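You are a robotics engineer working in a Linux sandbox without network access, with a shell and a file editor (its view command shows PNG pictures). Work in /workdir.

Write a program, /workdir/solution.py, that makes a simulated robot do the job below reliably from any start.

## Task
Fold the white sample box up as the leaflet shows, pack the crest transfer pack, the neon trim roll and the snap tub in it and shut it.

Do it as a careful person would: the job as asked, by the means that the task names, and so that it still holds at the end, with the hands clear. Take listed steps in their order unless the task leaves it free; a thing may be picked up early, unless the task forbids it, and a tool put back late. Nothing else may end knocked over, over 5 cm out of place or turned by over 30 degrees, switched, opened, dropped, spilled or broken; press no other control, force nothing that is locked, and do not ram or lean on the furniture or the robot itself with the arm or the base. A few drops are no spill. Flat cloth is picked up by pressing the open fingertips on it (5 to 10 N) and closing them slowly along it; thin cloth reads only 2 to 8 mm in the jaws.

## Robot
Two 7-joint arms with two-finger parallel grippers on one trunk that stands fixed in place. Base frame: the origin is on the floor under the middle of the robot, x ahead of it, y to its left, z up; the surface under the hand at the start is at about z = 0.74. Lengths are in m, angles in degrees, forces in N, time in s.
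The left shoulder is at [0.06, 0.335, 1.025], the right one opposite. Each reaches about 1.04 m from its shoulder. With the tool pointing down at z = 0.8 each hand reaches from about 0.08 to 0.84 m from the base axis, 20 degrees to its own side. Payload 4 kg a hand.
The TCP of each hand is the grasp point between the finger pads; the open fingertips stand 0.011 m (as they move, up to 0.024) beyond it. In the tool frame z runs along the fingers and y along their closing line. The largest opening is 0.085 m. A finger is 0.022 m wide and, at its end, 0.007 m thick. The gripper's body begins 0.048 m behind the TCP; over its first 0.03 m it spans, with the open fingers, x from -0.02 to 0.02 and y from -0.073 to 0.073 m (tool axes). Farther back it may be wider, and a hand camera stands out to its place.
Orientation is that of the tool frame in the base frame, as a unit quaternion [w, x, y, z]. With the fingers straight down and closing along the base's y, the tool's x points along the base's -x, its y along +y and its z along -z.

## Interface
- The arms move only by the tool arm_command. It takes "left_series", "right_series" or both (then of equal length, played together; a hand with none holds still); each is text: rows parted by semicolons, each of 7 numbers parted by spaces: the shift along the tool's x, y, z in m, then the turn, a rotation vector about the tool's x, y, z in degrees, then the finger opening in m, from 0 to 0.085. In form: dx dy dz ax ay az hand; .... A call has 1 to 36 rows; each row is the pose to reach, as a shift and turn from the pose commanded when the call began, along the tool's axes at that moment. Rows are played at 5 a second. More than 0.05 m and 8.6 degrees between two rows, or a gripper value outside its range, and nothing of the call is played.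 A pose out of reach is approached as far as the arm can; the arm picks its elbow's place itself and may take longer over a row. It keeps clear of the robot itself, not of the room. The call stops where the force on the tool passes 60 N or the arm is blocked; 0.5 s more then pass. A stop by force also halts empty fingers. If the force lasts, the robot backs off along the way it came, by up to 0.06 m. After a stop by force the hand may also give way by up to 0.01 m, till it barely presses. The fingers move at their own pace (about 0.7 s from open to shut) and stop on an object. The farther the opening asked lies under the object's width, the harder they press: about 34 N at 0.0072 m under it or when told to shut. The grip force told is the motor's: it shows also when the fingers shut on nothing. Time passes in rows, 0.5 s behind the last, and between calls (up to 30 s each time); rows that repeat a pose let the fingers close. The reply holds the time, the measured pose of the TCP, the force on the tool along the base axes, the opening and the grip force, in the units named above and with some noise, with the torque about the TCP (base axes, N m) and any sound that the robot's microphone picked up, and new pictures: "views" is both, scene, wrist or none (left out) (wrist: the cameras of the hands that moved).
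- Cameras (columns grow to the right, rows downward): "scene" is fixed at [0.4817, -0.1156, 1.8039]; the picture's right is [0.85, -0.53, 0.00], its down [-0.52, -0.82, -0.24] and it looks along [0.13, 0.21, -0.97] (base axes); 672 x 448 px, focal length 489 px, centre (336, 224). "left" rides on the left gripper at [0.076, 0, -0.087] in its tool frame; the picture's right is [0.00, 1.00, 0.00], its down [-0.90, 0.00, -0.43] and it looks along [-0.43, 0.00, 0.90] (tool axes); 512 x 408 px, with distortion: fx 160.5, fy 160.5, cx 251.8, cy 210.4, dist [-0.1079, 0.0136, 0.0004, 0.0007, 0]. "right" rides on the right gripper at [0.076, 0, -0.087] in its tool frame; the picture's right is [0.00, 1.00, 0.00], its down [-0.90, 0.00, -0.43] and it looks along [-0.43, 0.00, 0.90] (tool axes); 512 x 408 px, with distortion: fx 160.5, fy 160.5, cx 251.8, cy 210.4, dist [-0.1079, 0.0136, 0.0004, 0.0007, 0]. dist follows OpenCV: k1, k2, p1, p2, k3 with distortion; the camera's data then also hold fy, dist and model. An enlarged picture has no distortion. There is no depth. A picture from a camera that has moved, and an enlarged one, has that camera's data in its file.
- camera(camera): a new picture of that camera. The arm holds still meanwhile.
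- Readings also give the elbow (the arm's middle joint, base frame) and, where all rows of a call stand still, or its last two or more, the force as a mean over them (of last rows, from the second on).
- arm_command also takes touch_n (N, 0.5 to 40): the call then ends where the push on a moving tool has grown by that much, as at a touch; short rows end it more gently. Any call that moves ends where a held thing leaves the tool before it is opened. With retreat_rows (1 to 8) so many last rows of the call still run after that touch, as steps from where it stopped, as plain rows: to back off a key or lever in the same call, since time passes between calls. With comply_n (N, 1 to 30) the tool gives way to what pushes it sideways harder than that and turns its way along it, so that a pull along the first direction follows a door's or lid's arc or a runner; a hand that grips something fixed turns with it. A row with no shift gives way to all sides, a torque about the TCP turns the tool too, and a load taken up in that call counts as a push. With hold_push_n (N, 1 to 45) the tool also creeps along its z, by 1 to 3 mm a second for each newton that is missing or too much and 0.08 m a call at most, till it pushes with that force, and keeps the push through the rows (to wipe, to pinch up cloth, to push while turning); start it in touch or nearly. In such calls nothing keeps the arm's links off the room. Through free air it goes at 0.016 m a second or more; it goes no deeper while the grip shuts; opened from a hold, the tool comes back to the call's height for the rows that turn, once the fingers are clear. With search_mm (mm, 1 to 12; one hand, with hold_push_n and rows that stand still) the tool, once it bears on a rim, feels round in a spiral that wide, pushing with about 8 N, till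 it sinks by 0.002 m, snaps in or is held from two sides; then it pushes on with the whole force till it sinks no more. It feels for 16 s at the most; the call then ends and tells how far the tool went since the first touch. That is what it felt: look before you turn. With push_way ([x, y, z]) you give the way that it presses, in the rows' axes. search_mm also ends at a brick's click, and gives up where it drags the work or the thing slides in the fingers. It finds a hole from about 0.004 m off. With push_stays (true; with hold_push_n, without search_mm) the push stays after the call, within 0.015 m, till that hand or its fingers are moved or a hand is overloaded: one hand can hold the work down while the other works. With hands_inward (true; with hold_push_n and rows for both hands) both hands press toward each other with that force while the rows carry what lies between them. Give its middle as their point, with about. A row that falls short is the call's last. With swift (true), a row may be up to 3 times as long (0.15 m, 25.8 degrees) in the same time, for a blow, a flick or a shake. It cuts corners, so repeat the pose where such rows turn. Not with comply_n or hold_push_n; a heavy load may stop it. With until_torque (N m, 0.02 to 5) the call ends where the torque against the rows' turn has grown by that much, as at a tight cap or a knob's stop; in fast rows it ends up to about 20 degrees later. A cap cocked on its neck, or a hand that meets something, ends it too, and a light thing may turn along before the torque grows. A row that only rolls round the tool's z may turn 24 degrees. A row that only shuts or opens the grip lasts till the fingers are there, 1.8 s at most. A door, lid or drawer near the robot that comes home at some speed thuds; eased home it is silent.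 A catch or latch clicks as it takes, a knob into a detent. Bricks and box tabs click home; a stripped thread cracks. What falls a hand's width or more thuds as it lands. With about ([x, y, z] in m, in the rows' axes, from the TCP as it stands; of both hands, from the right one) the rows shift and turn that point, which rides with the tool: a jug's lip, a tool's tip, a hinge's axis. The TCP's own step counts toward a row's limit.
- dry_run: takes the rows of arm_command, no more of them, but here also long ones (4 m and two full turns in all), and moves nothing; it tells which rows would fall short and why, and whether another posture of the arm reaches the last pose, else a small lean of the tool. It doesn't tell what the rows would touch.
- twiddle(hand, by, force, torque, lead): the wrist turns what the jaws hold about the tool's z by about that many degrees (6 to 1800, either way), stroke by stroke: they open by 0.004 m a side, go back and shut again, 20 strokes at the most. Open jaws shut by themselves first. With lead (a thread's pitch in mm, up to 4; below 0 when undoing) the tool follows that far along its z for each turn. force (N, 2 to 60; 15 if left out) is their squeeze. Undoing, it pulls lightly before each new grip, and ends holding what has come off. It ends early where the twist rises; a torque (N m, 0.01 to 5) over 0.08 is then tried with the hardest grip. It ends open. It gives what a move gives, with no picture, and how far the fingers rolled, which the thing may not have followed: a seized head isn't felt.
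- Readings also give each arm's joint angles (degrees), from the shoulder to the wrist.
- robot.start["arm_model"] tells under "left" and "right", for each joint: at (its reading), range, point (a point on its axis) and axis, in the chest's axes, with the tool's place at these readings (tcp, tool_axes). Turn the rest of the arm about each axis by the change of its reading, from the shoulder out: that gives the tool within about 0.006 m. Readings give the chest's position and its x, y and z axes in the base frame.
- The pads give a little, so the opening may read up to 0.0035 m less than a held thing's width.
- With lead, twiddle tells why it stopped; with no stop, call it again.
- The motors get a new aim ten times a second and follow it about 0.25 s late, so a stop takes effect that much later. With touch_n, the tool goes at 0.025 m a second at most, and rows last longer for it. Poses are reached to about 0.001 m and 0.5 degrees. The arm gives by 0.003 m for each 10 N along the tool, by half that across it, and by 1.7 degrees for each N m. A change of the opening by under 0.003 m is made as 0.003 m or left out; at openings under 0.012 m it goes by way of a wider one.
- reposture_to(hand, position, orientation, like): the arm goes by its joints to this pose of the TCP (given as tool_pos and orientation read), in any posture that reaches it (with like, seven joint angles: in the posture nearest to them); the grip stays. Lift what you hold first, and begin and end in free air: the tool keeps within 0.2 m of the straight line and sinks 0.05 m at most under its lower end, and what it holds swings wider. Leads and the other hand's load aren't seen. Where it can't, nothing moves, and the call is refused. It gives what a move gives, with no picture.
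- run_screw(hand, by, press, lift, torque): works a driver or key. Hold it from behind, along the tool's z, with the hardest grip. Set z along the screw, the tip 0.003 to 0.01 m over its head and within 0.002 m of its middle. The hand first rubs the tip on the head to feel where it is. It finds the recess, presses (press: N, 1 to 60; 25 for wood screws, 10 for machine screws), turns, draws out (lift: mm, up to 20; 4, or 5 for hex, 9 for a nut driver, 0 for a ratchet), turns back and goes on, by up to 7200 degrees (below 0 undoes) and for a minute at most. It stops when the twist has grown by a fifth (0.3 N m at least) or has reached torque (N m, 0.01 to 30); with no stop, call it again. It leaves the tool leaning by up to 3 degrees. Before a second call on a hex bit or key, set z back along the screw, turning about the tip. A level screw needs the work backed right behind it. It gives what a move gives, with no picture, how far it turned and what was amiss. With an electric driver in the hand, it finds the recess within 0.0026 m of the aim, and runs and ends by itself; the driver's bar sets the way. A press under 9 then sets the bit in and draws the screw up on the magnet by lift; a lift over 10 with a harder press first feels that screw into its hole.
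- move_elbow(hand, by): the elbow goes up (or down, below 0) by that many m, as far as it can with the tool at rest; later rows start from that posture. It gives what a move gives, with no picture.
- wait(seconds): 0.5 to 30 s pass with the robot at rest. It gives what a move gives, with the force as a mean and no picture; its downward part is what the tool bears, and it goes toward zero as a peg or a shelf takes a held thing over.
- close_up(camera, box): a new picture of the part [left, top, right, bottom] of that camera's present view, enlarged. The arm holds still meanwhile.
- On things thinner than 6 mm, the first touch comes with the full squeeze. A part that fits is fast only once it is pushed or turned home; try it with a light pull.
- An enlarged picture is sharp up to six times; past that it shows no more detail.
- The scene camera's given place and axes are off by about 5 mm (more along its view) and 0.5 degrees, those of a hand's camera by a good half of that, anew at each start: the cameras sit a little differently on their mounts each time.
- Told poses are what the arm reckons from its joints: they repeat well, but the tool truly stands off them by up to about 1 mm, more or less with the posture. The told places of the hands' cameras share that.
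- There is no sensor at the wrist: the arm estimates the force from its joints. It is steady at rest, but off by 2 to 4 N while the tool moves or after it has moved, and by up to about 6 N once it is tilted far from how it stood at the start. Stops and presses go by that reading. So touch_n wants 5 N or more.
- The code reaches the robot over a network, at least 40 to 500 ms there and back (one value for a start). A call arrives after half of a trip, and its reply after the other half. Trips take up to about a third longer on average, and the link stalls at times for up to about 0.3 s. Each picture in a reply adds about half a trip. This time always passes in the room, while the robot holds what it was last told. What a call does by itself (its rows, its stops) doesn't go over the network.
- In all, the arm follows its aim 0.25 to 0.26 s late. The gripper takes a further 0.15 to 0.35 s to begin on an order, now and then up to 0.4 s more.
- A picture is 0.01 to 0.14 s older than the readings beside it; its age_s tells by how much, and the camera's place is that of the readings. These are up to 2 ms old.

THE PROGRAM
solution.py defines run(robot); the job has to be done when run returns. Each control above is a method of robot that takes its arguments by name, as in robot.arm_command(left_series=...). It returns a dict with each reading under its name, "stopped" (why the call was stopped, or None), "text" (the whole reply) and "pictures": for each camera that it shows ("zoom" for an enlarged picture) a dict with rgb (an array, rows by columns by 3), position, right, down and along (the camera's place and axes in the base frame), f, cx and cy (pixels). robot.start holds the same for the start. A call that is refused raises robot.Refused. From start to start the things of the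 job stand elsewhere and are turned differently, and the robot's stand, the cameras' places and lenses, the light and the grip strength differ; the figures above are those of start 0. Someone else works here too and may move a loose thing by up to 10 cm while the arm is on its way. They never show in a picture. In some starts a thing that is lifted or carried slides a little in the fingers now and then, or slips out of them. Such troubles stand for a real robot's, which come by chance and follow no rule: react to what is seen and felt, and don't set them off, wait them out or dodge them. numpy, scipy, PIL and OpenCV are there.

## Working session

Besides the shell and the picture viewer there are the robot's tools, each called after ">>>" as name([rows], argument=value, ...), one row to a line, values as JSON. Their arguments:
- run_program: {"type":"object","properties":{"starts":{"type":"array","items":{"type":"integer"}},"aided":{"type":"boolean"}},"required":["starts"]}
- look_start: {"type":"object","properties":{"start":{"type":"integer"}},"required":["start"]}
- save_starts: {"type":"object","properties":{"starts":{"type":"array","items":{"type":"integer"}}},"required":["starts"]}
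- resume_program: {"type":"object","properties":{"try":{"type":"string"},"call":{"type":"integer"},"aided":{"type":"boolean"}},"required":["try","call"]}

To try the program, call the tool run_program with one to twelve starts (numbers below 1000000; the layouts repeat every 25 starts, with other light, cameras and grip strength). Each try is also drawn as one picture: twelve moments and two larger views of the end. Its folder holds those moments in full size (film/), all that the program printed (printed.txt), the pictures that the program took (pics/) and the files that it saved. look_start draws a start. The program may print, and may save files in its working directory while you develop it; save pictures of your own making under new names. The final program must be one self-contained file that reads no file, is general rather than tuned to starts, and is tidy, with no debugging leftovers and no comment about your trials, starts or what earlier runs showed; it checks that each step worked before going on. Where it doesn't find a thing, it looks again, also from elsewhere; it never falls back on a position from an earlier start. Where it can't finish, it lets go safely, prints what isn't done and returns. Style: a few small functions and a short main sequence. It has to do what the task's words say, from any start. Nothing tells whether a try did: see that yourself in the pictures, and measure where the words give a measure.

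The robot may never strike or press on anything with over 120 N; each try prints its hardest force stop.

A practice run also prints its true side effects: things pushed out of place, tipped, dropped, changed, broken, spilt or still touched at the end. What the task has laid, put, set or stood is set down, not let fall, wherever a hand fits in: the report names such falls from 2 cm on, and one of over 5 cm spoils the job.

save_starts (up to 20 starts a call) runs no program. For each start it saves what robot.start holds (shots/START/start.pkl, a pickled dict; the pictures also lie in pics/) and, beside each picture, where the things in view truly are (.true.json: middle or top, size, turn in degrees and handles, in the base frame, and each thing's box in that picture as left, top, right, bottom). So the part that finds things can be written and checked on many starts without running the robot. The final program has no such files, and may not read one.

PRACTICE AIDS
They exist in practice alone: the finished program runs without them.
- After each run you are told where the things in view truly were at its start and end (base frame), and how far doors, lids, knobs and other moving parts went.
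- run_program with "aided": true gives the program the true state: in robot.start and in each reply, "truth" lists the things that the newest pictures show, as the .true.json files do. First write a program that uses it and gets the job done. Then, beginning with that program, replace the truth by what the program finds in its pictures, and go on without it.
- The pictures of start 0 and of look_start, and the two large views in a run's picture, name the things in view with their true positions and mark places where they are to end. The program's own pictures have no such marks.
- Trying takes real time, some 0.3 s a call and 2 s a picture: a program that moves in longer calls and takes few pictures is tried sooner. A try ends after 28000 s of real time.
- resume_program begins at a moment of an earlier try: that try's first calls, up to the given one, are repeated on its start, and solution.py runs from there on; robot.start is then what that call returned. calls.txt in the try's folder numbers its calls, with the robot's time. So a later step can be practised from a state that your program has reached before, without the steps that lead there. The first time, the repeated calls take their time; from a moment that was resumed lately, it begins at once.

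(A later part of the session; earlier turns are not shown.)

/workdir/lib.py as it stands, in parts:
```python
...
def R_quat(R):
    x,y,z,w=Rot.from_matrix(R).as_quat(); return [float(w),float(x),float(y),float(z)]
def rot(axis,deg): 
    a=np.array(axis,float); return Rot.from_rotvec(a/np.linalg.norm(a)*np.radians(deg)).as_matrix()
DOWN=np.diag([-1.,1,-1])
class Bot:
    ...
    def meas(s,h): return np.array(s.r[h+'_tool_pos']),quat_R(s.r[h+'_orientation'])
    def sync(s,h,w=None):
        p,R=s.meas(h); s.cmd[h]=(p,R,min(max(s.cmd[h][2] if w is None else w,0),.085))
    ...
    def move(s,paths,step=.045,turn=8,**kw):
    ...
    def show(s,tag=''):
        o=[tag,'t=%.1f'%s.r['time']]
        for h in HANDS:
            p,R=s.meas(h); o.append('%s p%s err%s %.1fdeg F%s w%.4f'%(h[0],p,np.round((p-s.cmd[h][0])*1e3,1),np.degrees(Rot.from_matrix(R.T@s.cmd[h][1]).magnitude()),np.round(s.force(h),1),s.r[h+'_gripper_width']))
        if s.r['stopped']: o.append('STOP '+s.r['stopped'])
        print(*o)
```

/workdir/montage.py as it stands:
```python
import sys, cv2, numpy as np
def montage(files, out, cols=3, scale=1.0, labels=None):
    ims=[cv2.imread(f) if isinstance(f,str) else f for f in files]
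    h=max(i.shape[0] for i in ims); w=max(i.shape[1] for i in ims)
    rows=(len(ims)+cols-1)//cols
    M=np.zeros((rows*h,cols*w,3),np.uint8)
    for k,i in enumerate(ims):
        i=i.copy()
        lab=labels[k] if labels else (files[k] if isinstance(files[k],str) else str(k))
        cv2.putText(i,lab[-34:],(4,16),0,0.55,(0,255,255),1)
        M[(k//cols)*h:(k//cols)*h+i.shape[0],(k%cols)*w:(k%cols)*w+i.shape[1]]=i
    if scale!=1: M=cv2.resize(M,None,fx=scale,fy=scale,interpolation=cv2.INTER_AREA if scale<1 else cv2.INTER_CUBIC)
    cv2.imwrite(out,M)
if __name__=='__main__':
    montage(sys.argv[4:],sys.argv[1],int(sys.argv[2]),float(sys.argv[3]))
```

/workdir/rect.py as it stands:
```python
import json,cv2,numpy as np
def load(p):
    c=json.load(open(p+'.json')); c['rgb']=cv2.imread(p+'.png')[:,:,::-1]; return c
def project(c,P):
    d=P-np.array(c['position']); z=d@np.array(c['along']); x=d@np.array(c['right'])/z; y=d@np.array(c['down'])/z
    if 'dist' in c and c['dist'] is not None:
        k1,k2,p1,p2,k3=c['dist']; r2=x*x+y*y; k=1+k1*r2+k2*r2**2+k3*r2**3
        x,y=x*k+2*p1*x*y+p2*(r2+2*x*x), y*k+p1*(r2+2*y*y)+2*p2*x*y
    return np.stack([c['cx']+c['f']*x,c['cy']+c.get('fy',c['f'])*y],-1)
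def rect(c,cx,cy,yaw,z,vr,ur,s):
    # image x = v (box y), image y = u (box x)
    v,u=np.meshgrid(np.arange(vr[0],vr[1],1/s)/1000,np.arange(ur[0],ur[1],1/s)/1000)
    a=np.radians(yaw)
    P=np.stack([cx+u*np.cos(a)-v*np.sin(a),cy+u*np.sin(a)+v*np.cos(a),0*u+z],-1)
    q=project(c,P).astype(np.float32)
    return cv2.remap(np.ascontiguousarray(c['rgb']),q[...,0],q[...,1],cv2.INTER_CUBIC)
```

View /workdir/view/m0.png

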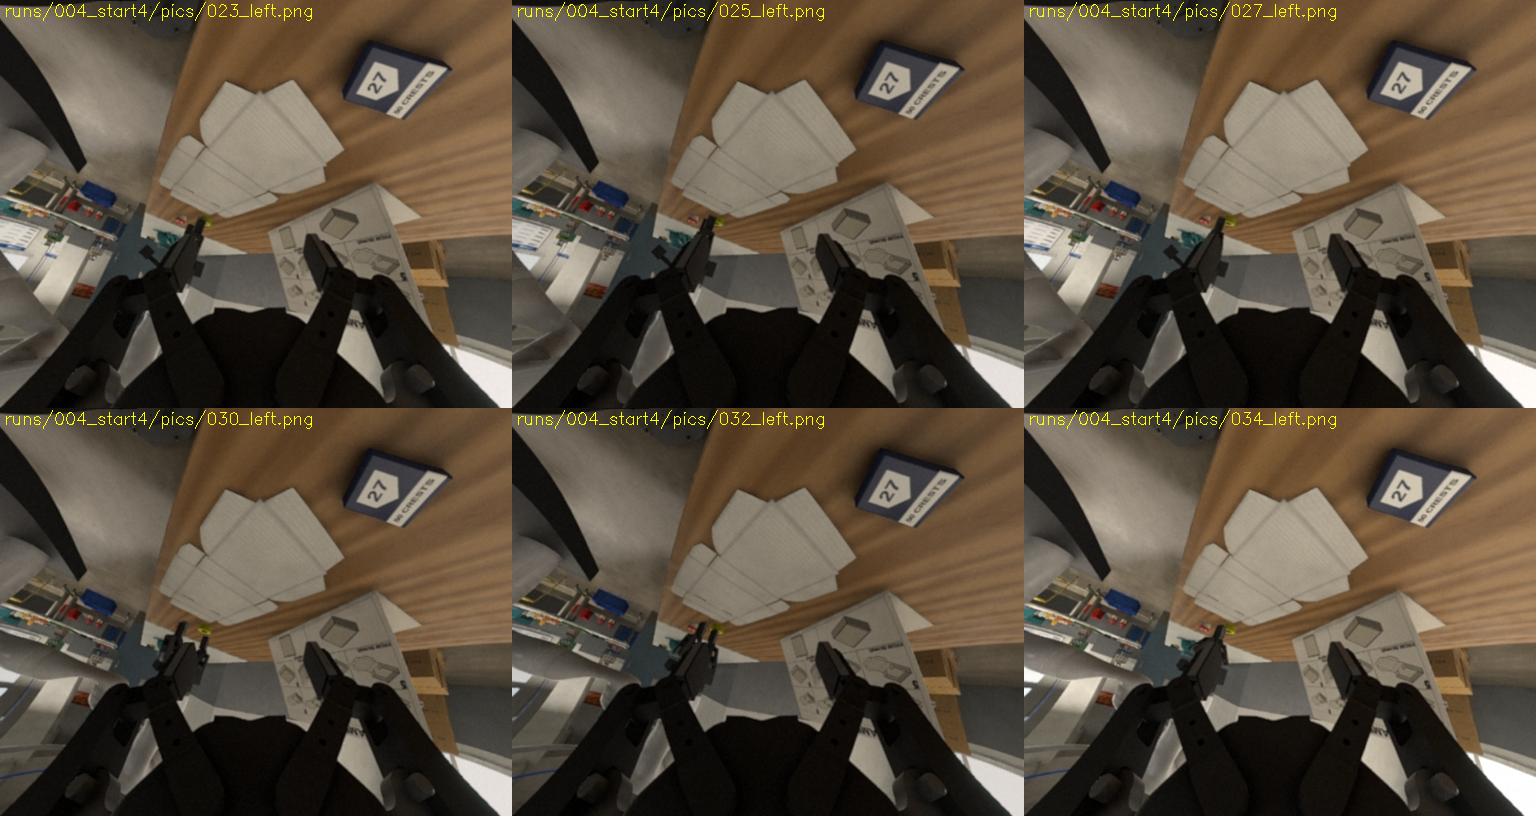

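```bash
cd /workdir; cat > kin.py <<'E'
import numpy as np, pickle
from scipy.spatial.transform import Rotation as Rot
class Kin:
    def __init__(s,m,chest=(0,0,1.0248)):
        s.at=np.radians(m['at']); s.lim=np.radians(m['range']); s.pt=np.array(m['point'])+chest
        s.ax=np.array(m['axis']); s.ax/=np.linalg.norm(s.ax,axis=1)[:,None]
        s.tcp=np.array(m['tcp'])+chest; s.R=Rot.from_matrix(np.array(m['tool_axes']).T).as_matrix()
    def fk(s,q):
        R=np.eye(3); t=np.zeros(3); P=[];A=[]
        for i in range(7):
            p=R@s.pt[i]+t; a=R@s.ax[i]; P.append(p);A.append(a)
            Ri=Rot.from_rotvec(a*(q[i]-s.at[i])).as_matrix(); R=Ri@R; t=Ri@(t-p)+p
        return R@s.tcp+t,R@s.R,np.array(P),np.array(A)
    def ik(s,p,R,q,n=60):
        q=q.copy()
        for _ in range(n):
            pp,RR,P,A=s.fk(q); e=np.r_[p-pp,.3*Rot.from_matrix(R@RR.T).as_rotvec()]
            if np.linalg.norm(e)<2e-4: break
            J=np.r_[np.cross(A,pp-P).T,.3*A.T]
            dq=J.T@np.linalg.solve(J@J.T+1e-4*np.eye(6),e)
            q=np.clip(q+dq*min(1,.2/np.abs(dq).max()),s.lim[:,0],s.lim[:,1])
        return q,np.linalg.norm(e)
def kins(start=0):
    d=pickle.load(open(f'/workdir/shots/{start}/start.pkl','rb'))
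    return {h:Kin(d['arm_model'][h]) for h in ('left','right')}
E
python3 - <<'E'
import pickle,numpy as np
for s in range(20):
    d=pickle.load(open(f'shots/{s}/start.pkl','rb'))
    print(s,d['left_tool_pos'],d['left_joint angles'],d['right_tool_pos'],d['right_joint angles'],d['chest position'][2],d['left_orientation']==d['right_orientation']==[0,0,1,0], round(d['pictures']['left']['f']))
E
cat > solution.py <<'E'
import os,sys
sys.path.insert(0,'/workdir')
from lib import *
from rect import project
import pickle
def run(robot):
    b=Bot(robot)
    b.move({'left':[(np.array([.45,.45,1.0]),DOWN,.085)]})
    cam=robot.start['pictures']['scene']
    p=np.array([.58,.05,1.2])
    out=[]
    for k,R in enumerate([rot([1,0,0],80)@DOWN, rot([1,0,0],80)@rot([0,0,1],-90)@DOWN]):
        b.move({'right':[(p,R,.085)]}); b.show('pose')
        for w in (.085,.04,0):
            b.move({'right':[(p,R,w)]*4})
            pp,RR=b.meas('right')
            c=project(cam,pp-RR[:,2]*.09)
            z=robot.close_up(camera='scene',box=[int(c[0]-150),int(c[1]-110),int(c[0]+150),int(c[1]+110)])['pictures']['zoom']
            out.append((pp,RR,w,z))
    pickle.dump(out,open('grip.pkl','wb'))
E
```

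```text
0 [0.5206, 0.1562, 0.9721] [-1.8, 33.3, -37.6, 82.0, 20.7, 71.7, 142.3] [0.5016, -0.209, 1.0289] [-17.9, 31.0, -55.2, 81.6, 25.4, 80.4, 142.5] 1.0248 True 160
1 [0.5375, 0.0781, 1.0058] [14.0, 36.1, -26.6, 67.0, 15.5, 80.4, 141.4] [0.5555, -0.2886, 0.9765] [-26.5, 40.6, -58.0, 80.1, 34.4, 78.0, 147.8] 1.0248 False 160
2 [0.5278, 0.1266, 1.0127] [3.2, 33.6, -36.2, 72.9, 19.3, 79.6, 141.8] [0.453, -0.3004, 1.0337] [-45.9, 38.5, -87.8, 92.6, 38.6, 86.6, 135.9] 1.0248 False 160
3 [0.4436, 0.1199, 1.0397] [6.8, 21.4, -31.5, 84.6, 11.2, 77.2, 140.9] [0.4941, -0.2264, 1.0545] [-24.2, 31.4, -63.8, 80.3, 28.0, 85.2, 141.6] 1.0247 False 160
4 [0.5077, 0.193, 1.0208] [-6.8, 27.7, -37.8, 81.0, 17.1, 77.0, 148.4] [0.4199, -0.1882, 1.0808] [-14.0, 15.2, -46.3, 87.4, 11.0, 82.0, 147.2] 1.0249 False 160
5 [0.4367, 0.1433, 1.0733] [5.5, 17.5, -28.8, 82.9, 8.4, 81.8, 145.7] [0.4685, -0.2759, 1.0646] [-39.1, 33.5, -79.6, 85.1, 32.8, 88.3, 140.3] 1.0249 False 160
6 [0.4569, 0.0504, 1.0129] [22.7, 27.1, -19.7, 78.9, 9.2, 75.5, 137.3] [0.489, -0.392, 1.0448] [28.3, 22.6, 54.0, 86.9, -18.4, 79.9, -153.1] 1.0247 False 160
7 [0.5212, 0.1555, 1.0166] [-3.4, 32.3, -41.7, 76.3, 21.2, 79.2, 142.2] [0.5231, -0.3456, 1.0047] [-39.9, 39.3, -69.2, 83.6, 36.7, 82.0, 150.2] 1.0247 False 160
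8 [0.4759, 0.262, 1.0543] [-29.1, 25.5, -58.5, 85.0, 21.8, 81.7, 149.9] [0.5038, -0.2037, 0.9737] [-14.8, 32.7, -49.4, 87.9, 25.6, 71.3, 141.5] 1.0247 False 160
9 [0.4788, 0.2558, 1.0709] [-27.5, 25.3, -58.0, 81.7, 21.2, 84.7, 149.8] [0.4994, -0.2144, 1.0524] [-16.7, 28.0, -51.0, 79.2, 21.6, 82.8, 146.3] 1.0249 False 160
10 [0.5254, 0.1373, 1.0035] [4.8, 31.7, -30.2, 75.8, 15.7, 76.6, 145.1] [0.5055, -0.2002, 1.0155] [-16.7, 32.5, -55.3, 82.4, 26.9, 78.8, 140.5] 1.0248 False 160
11 [0.4451, 0.1148, 1.04] [7.6, 21.8, -31.4, 84.0, 11.4, 77.4, 140.5] [0.4868, -0.3956, 1.0171] [26.6, 23.0, 51.5, 91.0, -18.4, 74.9, -152.5] 1.0247 False 160
12 [0.4538, 0.0712, 1.0502] [22.2, 23.7, -17.1, 76.8, 6.9, 80.5, 141.0] [0.4738, -0.2659, 1.0021] [-28.3, 26.6, -54.8, 92.7, 22.6, 72.6, 149.5] 1.0247 False 160
13 [0.5272, 0.1346, 1.0298] [6.6, 30.6, -28.0, 71.9, 14.0, 80.6, 146.4] [0.5542, -0.2926, 0.98] [-28.1, 41.7, -61.5, 79.9, 36.5, 79.7, 146.5] 1.025 False 160
14 [0.4348, 0.1491, 1.0687] [-0.4, 18.2, -36.2, 84.2, 10.8, 81.1, 143.9] [0.4839, -0.2486, 1.0215] [-24.6, 27.0, -54.0, 87.9, 22.3, 76.4, 148.2] 1.025 False 160
15 [0.5266, 0.1339, 0.997] [3.5, 32.9, -33.4, 76.1, 18.0, 76.1, 143.1] [0.4118, -0.2049, 1.0811] [-31.9, 21.4, -72.3, 89.1, 20.5, 84.4, 138.7] 1.0249 False 160
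16 [0.5078, 0.1927, 1.0106] [-14.5, 32.6, -52.9, 82.1, 26.0, 78.0, 140.7] [0.4948, -0.2237, 1.0062] [-21.0, 30.8, -55.5, 86.8, 25.8, 76.0, 143.1] 1.0247 False 160
17 [0.523, 0.1475, 0.9745] [-3.2, 35.4, -42.9, 80.3, 24.2, 73.8, 138.8] [0.5578, -0.2886, 0.9799] [-27.6, 42.3, -61.9, 79.3, 37.1, 79.9, 145.9] 1.0249 False 160
18 [0.5169, 0.1667, 1.0121] [-1.4, 29.7, -34.6, 78.7, 16.8, 76.7, 146.5] [0.4623, -0.2858, 1.0157] [-42.1, 39.8, -85.1, 93.2, 39.9, 84.3, 133.8] 1.0247 False 160
19 [0.5094, 0.1892, 1.0181] [-11.3, 30.8, -47.5, 80.7, 22.6, 78.3, 143.3] [0.4865, -0.3232, 1.052] [-41.8, 32.0, -71.5, 84.3, 30.3, 85.1, 150.5] 1.0249 False 160
```

>>> run_program(starts=[0])

```text
start 0: the program ran to its end; ended at 27 s after 15 calls; force stops 0; side effects: none; picture: runs/005_start0/film.png
truly, at the start (base frame, m): white sample box middle [0.612, -0.028, 0.741], turned -17.0 degrees; crest transfer pack middle [0.583, 0.423, 0.751], turned 141.0 degrees; white sample box inside top [0.613, -0.026, 0.743], turned -17.0 degrees; neon trim roll middle [0.572, -0.278, 0.752], turned 64.0 degrees; snap tub middle [0.714, -0.339, 0.755], turned -26.0 degrees; white sample box left back ear middle [0.537, 0.105, 0.741], turned to 0.0 degrees (shut 90.0, open 0.0); white sample box left lid wing middle [0.576, 0.202, 0.741], turned to 0.0 degrees (shut 90.0, open 0.0); white sample box back wall middle [0.643, 0.074, 0.741], turned to -0.0 degrees (shut 90.0, open 0.0); white sample box lid middle [0.671, 0.17, 0.741], turned to 0.0 degrees (shut 90.0, open 0.0); white sample box left side middle [0.506, 0.004, 0.741], turned to 0.0 degrees (shut 90.0, open 0.0); white sample box inner wall middle [0.566, -0.181, 0.741], turned to 0.0 degrees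 (shut 90.0, open 0.0); white sample box wall top middle [0.574, -0.155, 0.741], turned to -0.0 degrees (shut 90.0, open 0.0); white sample box front wall middle [0.582, -0.129, 0.741], turned to -0.0 degrees (shut 90.0, open 0.0); white sample box left front ear middle [0.475, -0.099, 0.741], turned to -0.0 degrees (shut 90.0, open 0.0); white sample box lid flap middle [0.699, 0.262, 0.741], turned to 0.0 degrees (shut 90.0, open 0.0); white sample box right lid wing middle [0.769, 0.144, 0.741], turned to 0.0 degrees (shut 90.0, open 0.0)
truly, at the end (base frame, m): white sample box middle [0.612, -0.028, 0.741], turned -17.0 degrees; crest transfer pack middle [0.583, 0.423, 0.751], turned 141.0 degrees; white sample box inside top [0.613, -0.026, 0.743], turned -17.0 degrees; neon trim roll middle [0.572, -0.278, 0.752], turned 64.0 degrees; snap tub middle [0.714, -0.339, 0.755], turned -26.0 degrees; white sample box left lid wing middle [0.576, 0.202, 0.741], turned to 0.0 degrees (shut 90.0, open 0.0); white sample box lid flap middle [0.699, 0.262, 0.741], turned to 0.0 degrees (shut 90.0, open 0.0); white sample box left back ear middle [0.537, 0.105, 0.741], turned to 0.0 degrees (shut 90.0, open 0.0); white sample box lid middle [0.671, 0.17, 0.741], turned to 0.0 degrees (shut 90.0, open 0.0)
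truly, parts that move: white sample box left back ear turns from 90 (shut) to 0 (open) degrees: 0 at the start, 0 to 0 on the way, 0 at the end; white sample box left lid wing turns from 90 (shut) to 0 (open) degrees: 0 at the start, 0 to 0 on the way, 0 at the end; white sample box back wall turns from 90 (shut) to 0 (open) degrees: -0 at the start, -0 to -0 on the way, -0 at the end; white sample box lid turns from 90 (shut) to 0 (open) degrees: 0 at the start, 0 to 0 on the way, 0 at the end; white sample box left side turns from 90 (shut) to 0 (open) degrees: 0 at the start, 0 to 0 on the way, 0 at the end; white sample box inner wall turns from 90 (shut) to 0 (open) degrees: 0 at the start, 0 to 0 on the way, 0 at the end; white sample box wall top turns from 90 (shut) to 0 (open) degrees: -0 at the start, -0 to -0 on the way, -0 at the end; white sample box front wall turns from 90 (shut) to 0 (open) degrees: -0 at the start, -0 to -0 on the way, -0 at the end
pose t=6.0 l p[0.45   0.4489 0.9996] err[ 0.  -1.1 -0.4] 0.0deg F[-0.7  0.1 -0.3] w0.0852 r p[0.5801 0.0499 1.2014] err[ 0.1 -0.1  1.4] 0.2deg F[ 4.2 -2.3 -2.7] w0.0852
pose t=18.2 l p[0.45   0.4489 0.9995] err[ 0.  -1.1 -0.5] 0.0deg F[-0.7  0.  -0.3] w0.0852 r p[0.5804 0.0498 1.2004] err[ 0.4 -0.2  0.4] 0.2deg F[ 3.6 -3.6 -1.5] w0.0852
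```

```bash
cd /workdir; python3 - <<'E'
import pickle,numpy as np,cv2
from rect import project
from montage import montage
out=pickle.load(open('runs/005_start0/grip.pkl','rb'))
ims=[];s=2.2
for k,(p,R,w,z) in enumerate(out):
    if k in (4,5): continue
    a=R[:,1] if k<3 else R[:,0]
    zz,yy=np.meshgrid(np.arange(-300,40,1/s)/1e3,np.arange(-100,130,1/s)/1e3)
    P=p+zz[...,None]*R[:,2]+yy[...,None]*a
    q=project(z,P).astype(np.float32)
    im=cv2.remap(np.ascontiguousarray(z['rgb'][:,:,::-1]),q[...,0],q[...,1],cv2.INTER_CUBIC)
    im=(255*(im/255.)**.6).astype(np.uint8)
    for v in range(-300,40,20):
        x=int((v+300)*s); cv2.putText(im,str(v),(x-14,30),0,0.35,(0,255,255),1)
        for u in range(-100,130,20): cv2.circle(im,(x,int((u+100)*s)),1,(0,0,255),-1)
    for u in range(-80,130,20): cv2.putText(im,str(u),(0,int((u+100)*s)+4),0,0.35,(0,255,255),1)
    ims.append(im)
montage(ims,'view/m0.png',2)
E
```

```text
(no output)
```

View /workdir/view/m0.png

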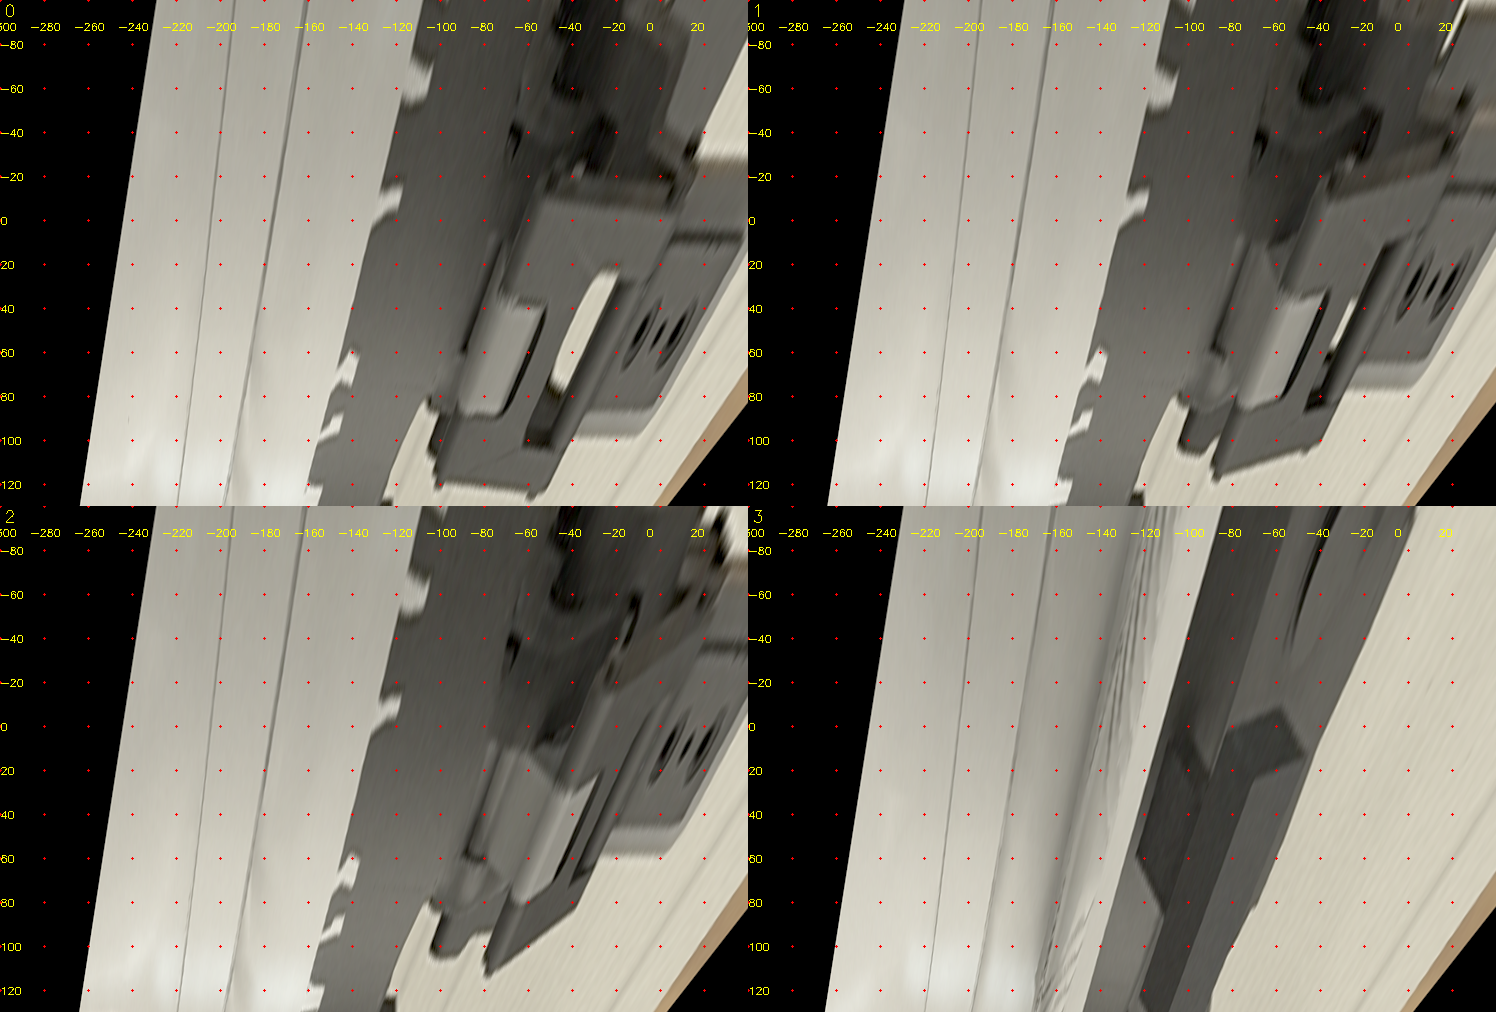

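```bash
cd /workdir; python3 - <<'E'
import pickle,numpy as np,cv2
from rect import project
from montage import montage
out=pickle.load(open('runs/005_start0/grip.pkl','rb'))
ims=[];s=2.4
for k,(p,R,w,z) in enumerate(out):
    if k in (0,1): continue
    a=R[:,1] if k>=3 else R[:,0]
    zz,yy=np.meshgrid(np.arange(-240,40,1/s)/1e3,np.arange(-90,110,1/s)/1e3)
    P=p+zz[...,None]*R[:,2]+yy[...,None]*a
    q=project(z,P).astype(np.float32)
    im=cv2.remap(np.ascontiguousarray(z['rgb'][:,:,::-1]),q[...,0],q[...,1],cv2.INTER_CUBIC)
    im=(255*(im/255.)**.6).astype(np.uint8)
    for v in range(-240,40,20):
        x=int((v+240)*s); cv2.putText(im,str(v),(x-14,30),0,0.35,(255,0,0),1)
        for u in range(-80,110,20): cv2.circle(im,(x,int((u+90)*s)),1,(0,0,255),-1)
    for u in range(-60,110,20): cv2.putText(im,str(u),(0,int((u+90)*s)+4),0,0.35,(255,0,0),1)
    ims.append(im)
montage(ims,'view/m0.png',2)
E
```

```text
(no output)
```

View /workdir/view/m0.png

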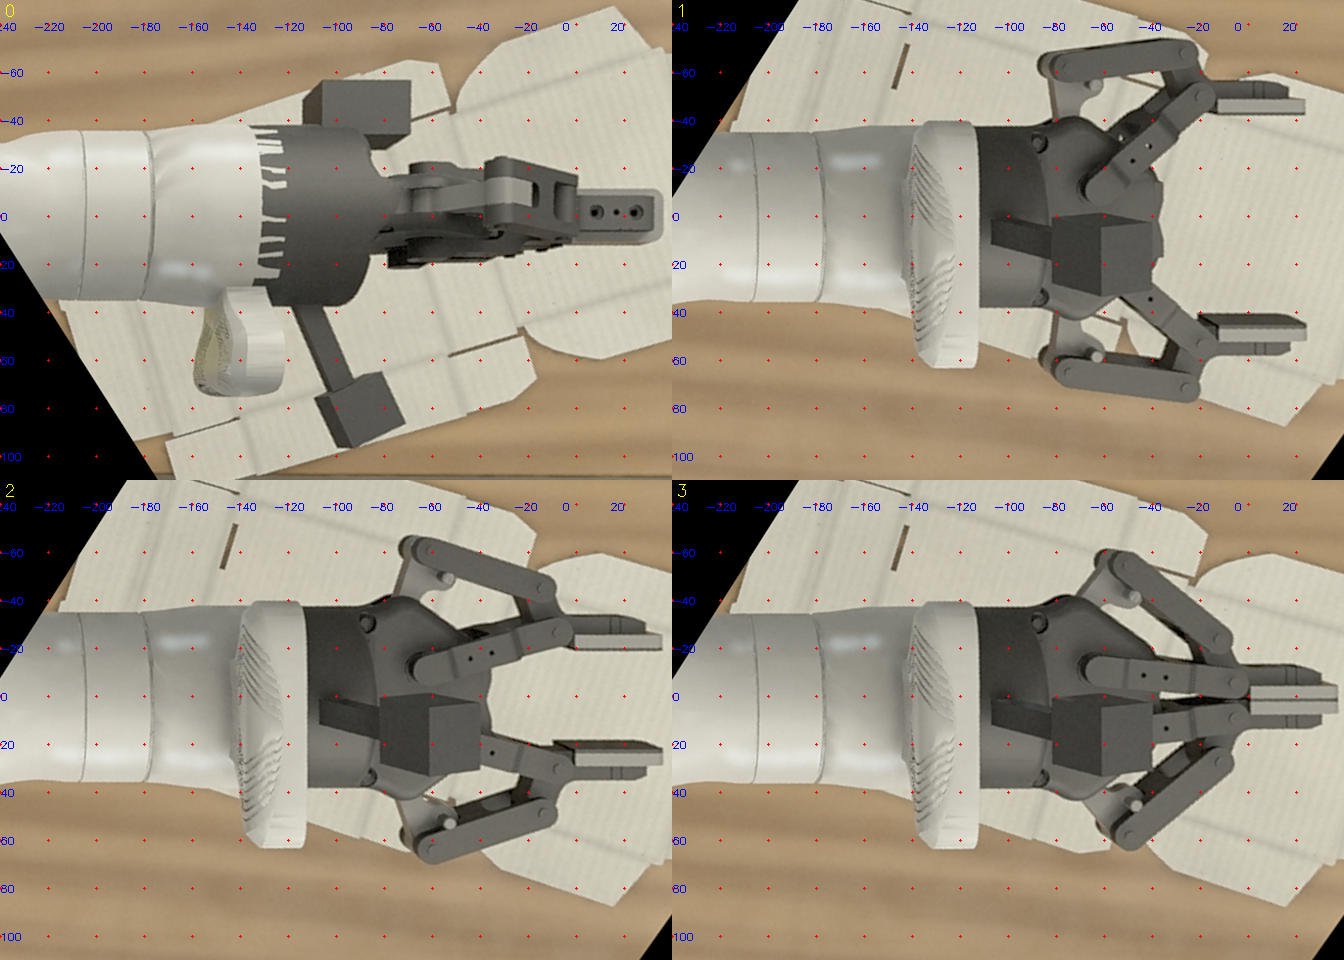

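```bash
cd /workdir
cat >> lib.py <<'E'

def tiplen(w): return np.sqrt(.05715**2-(w/2-.0058)**2)-.0324
Z=np.array([0,0,1.])
class Box:
    def __init__(s,x,y,yaw,z=.740): s.o=np.array([x,y,z]); s.R=rot(Z,yaw)
    def pt(s,u,v,z): return s.o+s.R@np.array([u,v,z])/1e3
    def pose(s,u,v,z,cam=0,lu=0,lv=0,w=0,at=(0,0)):
        """cam: direction of the tool's x in the box plane; lu, lv: lean of the hand toward +u, +v"""
        R=s.R@rot([0,1,0],lu)@rot([-1,0,0],lv)@rot(Z,cam+180)@DOWN
        return s.pt(u,v,z)-R@np.array([at[0]/1e3,at[1]/1e3,tiplen(w/1e3)]),R,w/1e3
    def loc(s,p): return s.R.T@(np.array(p)-s.o)*1e3
def truth(b,tag='',cams=('scene',),zoom=None):
    T={}
    for c in cams:
        r=b.robot.camera(camera=c)
        for t in r.get('truth',[]): T[t['name'].replace('white sample box','').strip() or 'box']=t
    print(tag,{''.join(x[0] for x in k.split()) if k not in('lid',) else k:v['now'] for k,v in T.items() if 'now' in v},[(T['box']['centre'],T['box']['yaw'],T['box']['tilt']) if 'box' in T else None])
    return T
def true_box(T):
    t=T['box']; return Box(t['centre'][0],t['centre'][1],t['yaw'])
def home(b):
    R=rot(Z,180)@DOWN
    for h,sg in (('left',1),('right',-1)):
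        b.r=b.robot.reposture_to(hand=h,position=[.5,.3*sg,1.0],orientation=R_quat(R),like=[-15,30,-40,85,20,72,-25]); b.sync(h,.085)
    b.show('home'); print(b.r['left_joint angles'],b.r['right_joint angles'])
E
cat > solution.py <<'E'
import os,sys
sys.path.insert(0,'/workdir')
from lib import *
def run(robot):
    b=Bot(robot)
    home(b)
    T=truth(b,'start'); B=true_box(T)
    # drag test
    b.move({'left':[B.pose(0,0,100,cam=90,w=85),B.pose(0,0,8,cam=90,w=85)]}); b.show('over'); print(b.r['left_joint angles'])
    b.move({'left':[B.pose(0,0,-3,cam=90,w=85)]*3}); b.show('press')
    C=Box(.57,-.04,0)
    b.move({'left':[C.pose(0,0,-3,cam=90,w=85)]},step=.01); b.show('drag')
    b.move({'left':[C.pose(0,0,60,cam=90,w=85),C.pose(0,150,150,cam=0,w=0)]}); b.show('up')
    T=truth(b,'dragged'); B=true_box(T)
    H=dict(cam=0,lv=30,at=(0,6.5))
    b.move({'left':[B.pose(0,40,60,**H),B.pose(0,40,8,**H),B.pose(0,40,-5,**H),B.pose(0,40,-5,**H)]}); b.show('hold'); print(b.r['left_joint angles'])
    P=dict(cam=0,at=(-11,0))
    b.move({'right':[B.pose(145,-10,80,**P),B.pose(145,-10,10,**P),B.pose(145,-10,0,**P),B.pose(145,-10,0,**P)]}); b.show('beside'); print(b.r['right_joint angles'])
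    b.move({'right':[B.pose(132,-10,0,**P)]*3},step=.004); b.show('push')
    for a0,a1 in ((0,15),(15,45),(45,90),(90,110)):
        path=[]
        for a in np.arange(a0+5,a1+1,5):
            r=45.5 if a<=45 else 42; d=1.5
            t=np.radians(a)
            path.append(B.pose(86.5+r*np.cos(t)+d*np.sin(t),-10,1.5+r*np.sin(t)-d*np.cos(t),**P))
        b.move({'right':path+path[-1:]*2}); b.show('arc%d'%a1); truth(b,'a')
    b.move({'right':[B.pose(125,-10,45,**P),B.pose(125,-10,90,**P)]},step=.015); b.show('off'); truth(b,'released')
    robot.wait(seconds=5); truth(b,'later')
E
```

```text
(no output)
```

>>> run_program(starts=[4], aided=true)

```text
start 4: the program ran to its end; ended at 52 s after 23 calls; force stops 0; side effects: sample box is still touched; picture: runs/006_start4/film.png
truly, at the start (base frame, m): white sample box middle [0.623, -0.027, 0.741], turned -3.0 degrees; crest transfer pack middle [0.646, 0.374, 0.751], turned 122.0 degrees; white sample box inside top [0.623, -0.025, 0.743], turned -3.0 degrees; neon trim roll middle [0.701, -0.276, 0.752], turned -178.0 degrees; snap tub middle [0.622, -0.385, 0.755], turned 4.0 degrees; white sample box left lid wing middle [0.535, 0.188, 0.741], turned to 0.0 degrees (shut 90.0, open 0.0); white sample box left back ear middle [0.519, 0.085, 0.741], turned to 0.0 degrees (shut 90.0, open 0.0); white sample box lid middle [0.635, 0.179, 0.741], turned to 0.0 degrees (shut 90.0, open 0.0); white sample box lid flap middle [0.641, 0.275, 0.741], turned to 0.0 degrees (shut 90.0, open 0.0); white sample box back wall middle [0.629, 0.079, 0.741], turned to -0.0 degrees (shut 90.0, open 0.0); white sample box left side middle [0.512, -0.02, 0.741], turned to 0.0 degrees (shut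 90.0, open 0.0); white sample box left front ear middle [0.506, -0.127, 0.741], turned to -0.0 degrees (shut 90.0, open 0.0); white sample box right lid wing middle [0.735, 0.176, 0.741], turned to 0.0 degrees (shut 90.0, open 0.0); white sample box right back ear middle [0.739, 0.072, 0.741], turned to 0.0 degrees (shut 90.0, open 0.0); white sample box inner wall middle [0.613, -0.186, 0.741], turned to 0.0 degrees (shut 90.0, open 0.0); white sample box wall top middle [0.615, -0.16, 0.741], turned to -0.0 degrees (shut 90.0, open 0.0)
truly, at the end (base frame, m): white sample box middle [0.585, -0.038, 0.741], turned -3.0 degrees; crest transfer pack middle [0.646, 0.374, 0.751], turned 122.0 degrees; white sample box inside top [0.585, -0.036, 0.743], turned -3.0 degrees; neon trim roll middle [0.701, -0.276, 0.752], turned -178.0 degrees; snap tub middle [0.622, -0.385, 0.755], turned 4.0 degrees; white sample box back wall middle [0.592, 0.067, 0.742], turned to 0.0 degrees (shut 90.0, open 0.0); white sample box right back ear middle [0.702, 0.06, 0.742], turned to 0.0 degrees (shut 90.0, open 0.0); white sample box left back ear middle [0.481, 0.074, 0.742], turned to 0.0 degrees (shut 90.0, open 0.0); white sample box right side middle [0.696, -0.045, 0.742], turned to 0.0 degrees (shut 90.0, open 0.0); white sample box left side middle [0.475, -0.031, 0.742], turned to 0.0 degrees (shut 90.0, open 0.0); white sample box lid middle [0.598, 0.168, 0.742], turned to -0.0 degrees (shut 90.0, open 0.0); white sample box front wall middle [0.579, -0.144, 0.742], turned to 0.0 degrees (shut 90.0, open 0.0); white sample box right lid wing middle [0.698, 0.165, 0.742], turned to 0.0 degrees (shut 90.0, open 0.0); white sample box left lid wing middle [0.498, 0.177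, 0.742], turned to 0.0 degrees (shut 90.0, open 0.0); white sample box wall top middle [0.577, -0.171, 0.742], turned to -0.0 degrees (shut 90.0, open 0.0); white sample box right front ear middle [0.689, -0.152, 0.742], turned to 0.0 degrees (shut 90.0, open 0.0)
truly, parts that move: white sample box left lid wing turns from 90 (shut) to 0 (open) degrees: 0 at the start, 0 to 0 on the way, 0 at the end; white sample box left back ear turns from 90 (shut) to 0 (open) degrees: 0 at the start, 0 to 0 on the way, 0 at the end; white sample box lid turns from 90 (shut) to 0 (open) degrees: 0 at the start, 0 to 0 on the way, -0 at the end; white sample box lid flap turns from 90 (shut) to 0 (open) degrees: 0 at the start, 0 to 0 on the way, 0 at the end; white sample box back wall turns from 90 (shut) to 0 (open) degrees: -0 at the start, -0 to -0 on the way, 0 at the end; white sample box left side turns from 90 (shut) to 0 (open) degrees: 0 at the start, 0 to 0 on the way, 0 at the end; white sample box left front ear turns from 90 (shut) to 0 (open) degrees: -0 at the start, -0 to -0 on the way, 0 at the end; white sample box right lid wing turns from 90 (shut) to 0 (open) degrees: 0 at the start, 0 to 0 on the way, 0 at the end
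-3.0, 0)]
hold t=30.5 l p[0.5878 0.022  0.7643] err[ 1.8  0.2 11.4] 0.4deg F[-5.2  4.6 21. ] w0.0000 r p[ 0.4995 -0.2998  1.0005] err[-0.5  0.   0.3] 0.1deg F[ 0.7 -0.8  2.9] w0.0851
[-6.6, 64.5, -43.9, 81.5, 15.9, 36.3, -22.7]
beside t=33.8 l p[0.5881 0.0217 0.7643] err[ 2.1 -0.1 11.4] 0.5deg F[-4.8  4.1 20.9] w0.0000 r p[ 0.7316 -0.0598  0.8472] err[-6.7 -5.6 82.7] 0.3deg F[-0.9 -1.   0.4] w0.0000
[21.7, 79.7, -25.3, 1.1, 25.3, 99.2, -25.1]
push t=35.5 l p[0.5882 0.0216 0.7643] err[ 2.2 -0.2 11.4] 0.6deg F[-4.7  4.  20.6] w0.0000 r p[ 0.7182 -0.0593  0.8477] err[-7.1 -5.8 83.2] 0.2deg F[2.1 0.1 1.3] w0.0000
arc15 t=37.1 l p[0.5883 0.0217 0.7641] err[ 2.3 -0.1 11.2] 0.6deg F[-4.5  3.7 20.7] w0.0000 r p[ 0.7178 -0.059   0.8589] err[-6.3 -5.6 82.6] 0.2deg F[ 0.6 -0.1  0.2] w0.0000
a {'bw': 0.0, 'rs': 0.0, 'rbe': 0.0, 'lbe': 0.0, 'ls': 0.0, 'lid': -0.0, 'rfe': 0.0, 'fw': 0.0, 'rlw': 0.0, 'llw': 0.0, 'wt': 0.0} [([0.585, -0.038, 0.741], -3.0, 0)]
arc45 t=39.4 l p[0.5884 0.0216 0.7641] err[ 2.4 -0.2 11.2] 0.6deg F[-4.   3.5 20.5] w0.0000 r p[ 0.706  -0.0584  0.88  ] err[-7.  -5.6 82.9] 0.2deg F[ 0.9 -0.1 -1.5] w0.0000
a {'bw': 0.0, 'rbe': 0.0, 'lbe': 0.0, 'rs': 0.0, 'ls': 0.0, 'lid': -0.0, 'fw': 0.0, 'rfe': 0.0, 'rlw': 0.0, 'llw': 0.0, 'wt': 0.0} [([0.585, -0.038, 0.741], -3.0, 0)]
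arc90 t=42.3 l p[0.5886 0.0214 0.7641] err[ 2.6 -0.4 11.2] 0.6deg F[-3.9  3.3 20.3] w0.0000 r p[ 0.6746 -0.0569  0.8913] err[-6.7 -5.7 83.3] 0.2deg F[ 1.1 -3.1 -1. ] w0.0000
a {'bw': 0.0, 'rbe': 0.0, 'lbe': 0.0, 'rs': 0.0, 'ls': 0.0, 'lid': -0.0, 'fw': 0.0, 'rfe': 0.0, 'rlw': 0.0, 'llw': 0.0, 'wt': 0.0} [([0.585, -0.038, 0.741], -3.0, 0)]
arc110 t=44.2 l p[0.5887 0.0213 0.7641] err[ 2.7 -0.5 11.2] 0.6deg F[-3.5  3.  20.1] w0.0000 r p[ 0.6603 -0.056   0.889 ] err[-6.6 -5.6 83.1] 0.2deg F[ 1.8 -0.7 -0.4] w0.0000
a {'bw': 0.0, 'rbe': 0.0, 'lbe': 0.0, 'rs': 0.0, 'ls': 0.0, 'lid': -0.0, 'fw': 0.0, 'rfe': 0.0, 'rlw': 0.0, 'llw': 0.0, 'wt': 0.0} [([0.585, -0.038, 0.741], -3.0, 0)]
off t=46.6 l p[0.5888 0.0212 0.7641] err[ 2.8 -0.6 11.2] 0.7deg F[-3.3  2.8 20.1] w0.0000 r p[ 0.7104 -0.0599  0.9368] err[-7.9 -6.8 82.3] 0.7deg F[-0.1 -0.5 -0.3] w0.0000
released {'bw': 0.0, 'rbe': 0.0, 'lbe': 0.0, 'rs': 0.0, 'ls': 0.0, 'lid': -0.0, 'fw': 0.0, 'rlw': 0.0, 'llw': 0.0, 'wt': 0.0, 'rfe': 0.0} [([0.585, -0.038, 0.741], -3.0, 0)]
later {'bw': 0.0, 'rbe': 0.0, 'lbe': 0.0, 'rs': 0.0, 'ls': 0.0, 'lid': -0.0, 'fw': 0.0, 'rlw': 0.0, 'llw': 0.0, 'wt': -0.0, 'rfe': 0.0} [([0.585, -0.038, 0.741], -3.0, 0)]
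```

```bash
cd /workdir; head -14 runs/006_start4/printed.txt | cut -c1-240
```

```text
home t=18.2 l p[0.4997 0.2999 1.0003] err[ 0.1  0.  -0.1] 0.0deg F[-0.7  0.3  0. ] w0.0851 r p[ 0.5    -0.2998  1.0002] err[0. 0. 0.] 0.0deg F[ 0.2 -0.9  0.4] w0.0851
[-21.6, 24.7, -37.1, 89.1, 15.2, 71.3, -17.8] [-21.5, 24.8, -37.3, 89.1, 15.6, 71.3, -18.3]
start {'llw': 0.0, 'lf': 0.0, 'iw': 0.0, 'lfe': -0.0, 'wt': -0.0, 'lid': 0.0, 'fw': -0.0, 'lbe': 0.0, 'bw': -0.0, 'rlw': 0.0, 'rfe': -0.0} [([0.623, -0.027, 0.741], -3.0, 0)]
over t=21.9 l p[ 0.6233 -0.0257  0.758 ] err[ 0.3  1.3 -1.4] 0.4deg F[-0.5  0.1 -0.3] w0.0851 r p[ 0.5    -0.2999  1.0003] err[ 0.  -0.1  0.1] 0.1deg F[ 1.5 -0.5 -1.2] w0.0851
[30.1, 65.7, -6.2, 49.2, 6.5, 65.6, -122.5]
press t=23.0 l p[ 0.6241 -0.0269  0.7535] err[1.1 0.1 5.1] 0.2deg F[-1.7  0.2  9.2] w0.0856 r p[ 0.4998 -0.2998  1.0004] err[-0.2  0.   0.2] 0.1deg F[ 1.7 -0.4 -0.9] w0.0851
drag t=24.8 l p[ 0.5744 -0.0388  0.7525] err[4.4 1.2 4.1] 1.0deg F[2.7 1.9 6.1] w0.0865 r p[ 0.4999 -0.2999  1.0002] err[-0.1 -0.1  0. ] 0.0deg F[ 1.7 -0.5 -0.9] w0.0851
up t=28.2 l p[0.57   0.1108 0.9133] err[ 0.   0.8 -1.2] 0.3deg F[-0.5  0.  -0.3] w0.0000 r p[ 0.5    -0.2999  1.0002] err[ 0.  -0.1  0. ] 0.0deg F[1.8 0.  1.1] w0.0851
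dragged {'bw': -0.0, 'lid': 0.0, 'lbe': 0.0, 'llw': 0.0, 'rlw': 0.0, 'rbe': 0.0, 'lf': 0.0, 'ls': 0.0, 'rs': 0.0, 'iw': 0.0, 'wt': 0.0} [([0.583, -0.036, 0.742], -3.0, 0)]
hold t=30.5 l p[0.5878 0.022  0.7643] err[ 1.8  0.2 11.4] 0.4deg F[-5.2  4.6 21. ] w0.0000 r p[ 0.4995 -0.2998  1.0005] err[-0.5  0.   0.3] 0.1deg F[ 0.7 -0.8  2.9] w0.0851
[-6.6, 64.5, -43.9, 81.5, 15.9, 36.3, -22.7]
beside t=33.8 l p[0.5881 0.0217 0.7643] err[ 2.1 -0.1 11.4] 0.5deg F[-4.8  4.1 20.9] w0.0000 r p[ 0.7316 -0.0598  0.8472] err[-6.7 -5.6 82.7] 0.3deg F[-0.9 -1.   0.4] w0.0000
[21.7, 79.7, -25.3, 1.1, 25.3, 99.2, -25.1]
push t=35.5 l p[0.5882 0.0216 0.7643] err[ 2.2 -0.2 11.4] 0.6deg F[-4.7  4.  20.6] w0.0000 r p[ 0.7182 -0.0593  0.8477] err[-7.1 -5.8 83.2] 0.2deg F[2.1 0.1 1.3] w0.0000
```

```bash
cd /workdir; python3 - <<'E'
import pickle,numpy as np,cv2
from rect import project
from montage import montage
ims=[]
for s in range(20):
    d=pickle.load(open(f'shots/{s}/start.pkl','rb'))
    c=d['pictures']['scene']
    x,y=np.meshgrid(np.arange(1.25,.35,-.004),np.arange(.8,-.8,-.004),indexing='ij')
    q=project(c,np.stack([x,y,0*x+.74],-1)).astype(np.float32)
    im=cv2.remap(np.ascontiguousarray(c['rgb'][:,:,::-1]),q[...,0],q[...,1],cv2.INTER_LINEAR)
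    for xx in (.45,.5,.9): 
        for k in range(0,400,10): im[int(round((1.25-xx)/.004)),k:k+2]=(0,0,255)
    ims.append(im)
montage(ims,'view/m0.png',4)
E
```

```text
(no output)
```

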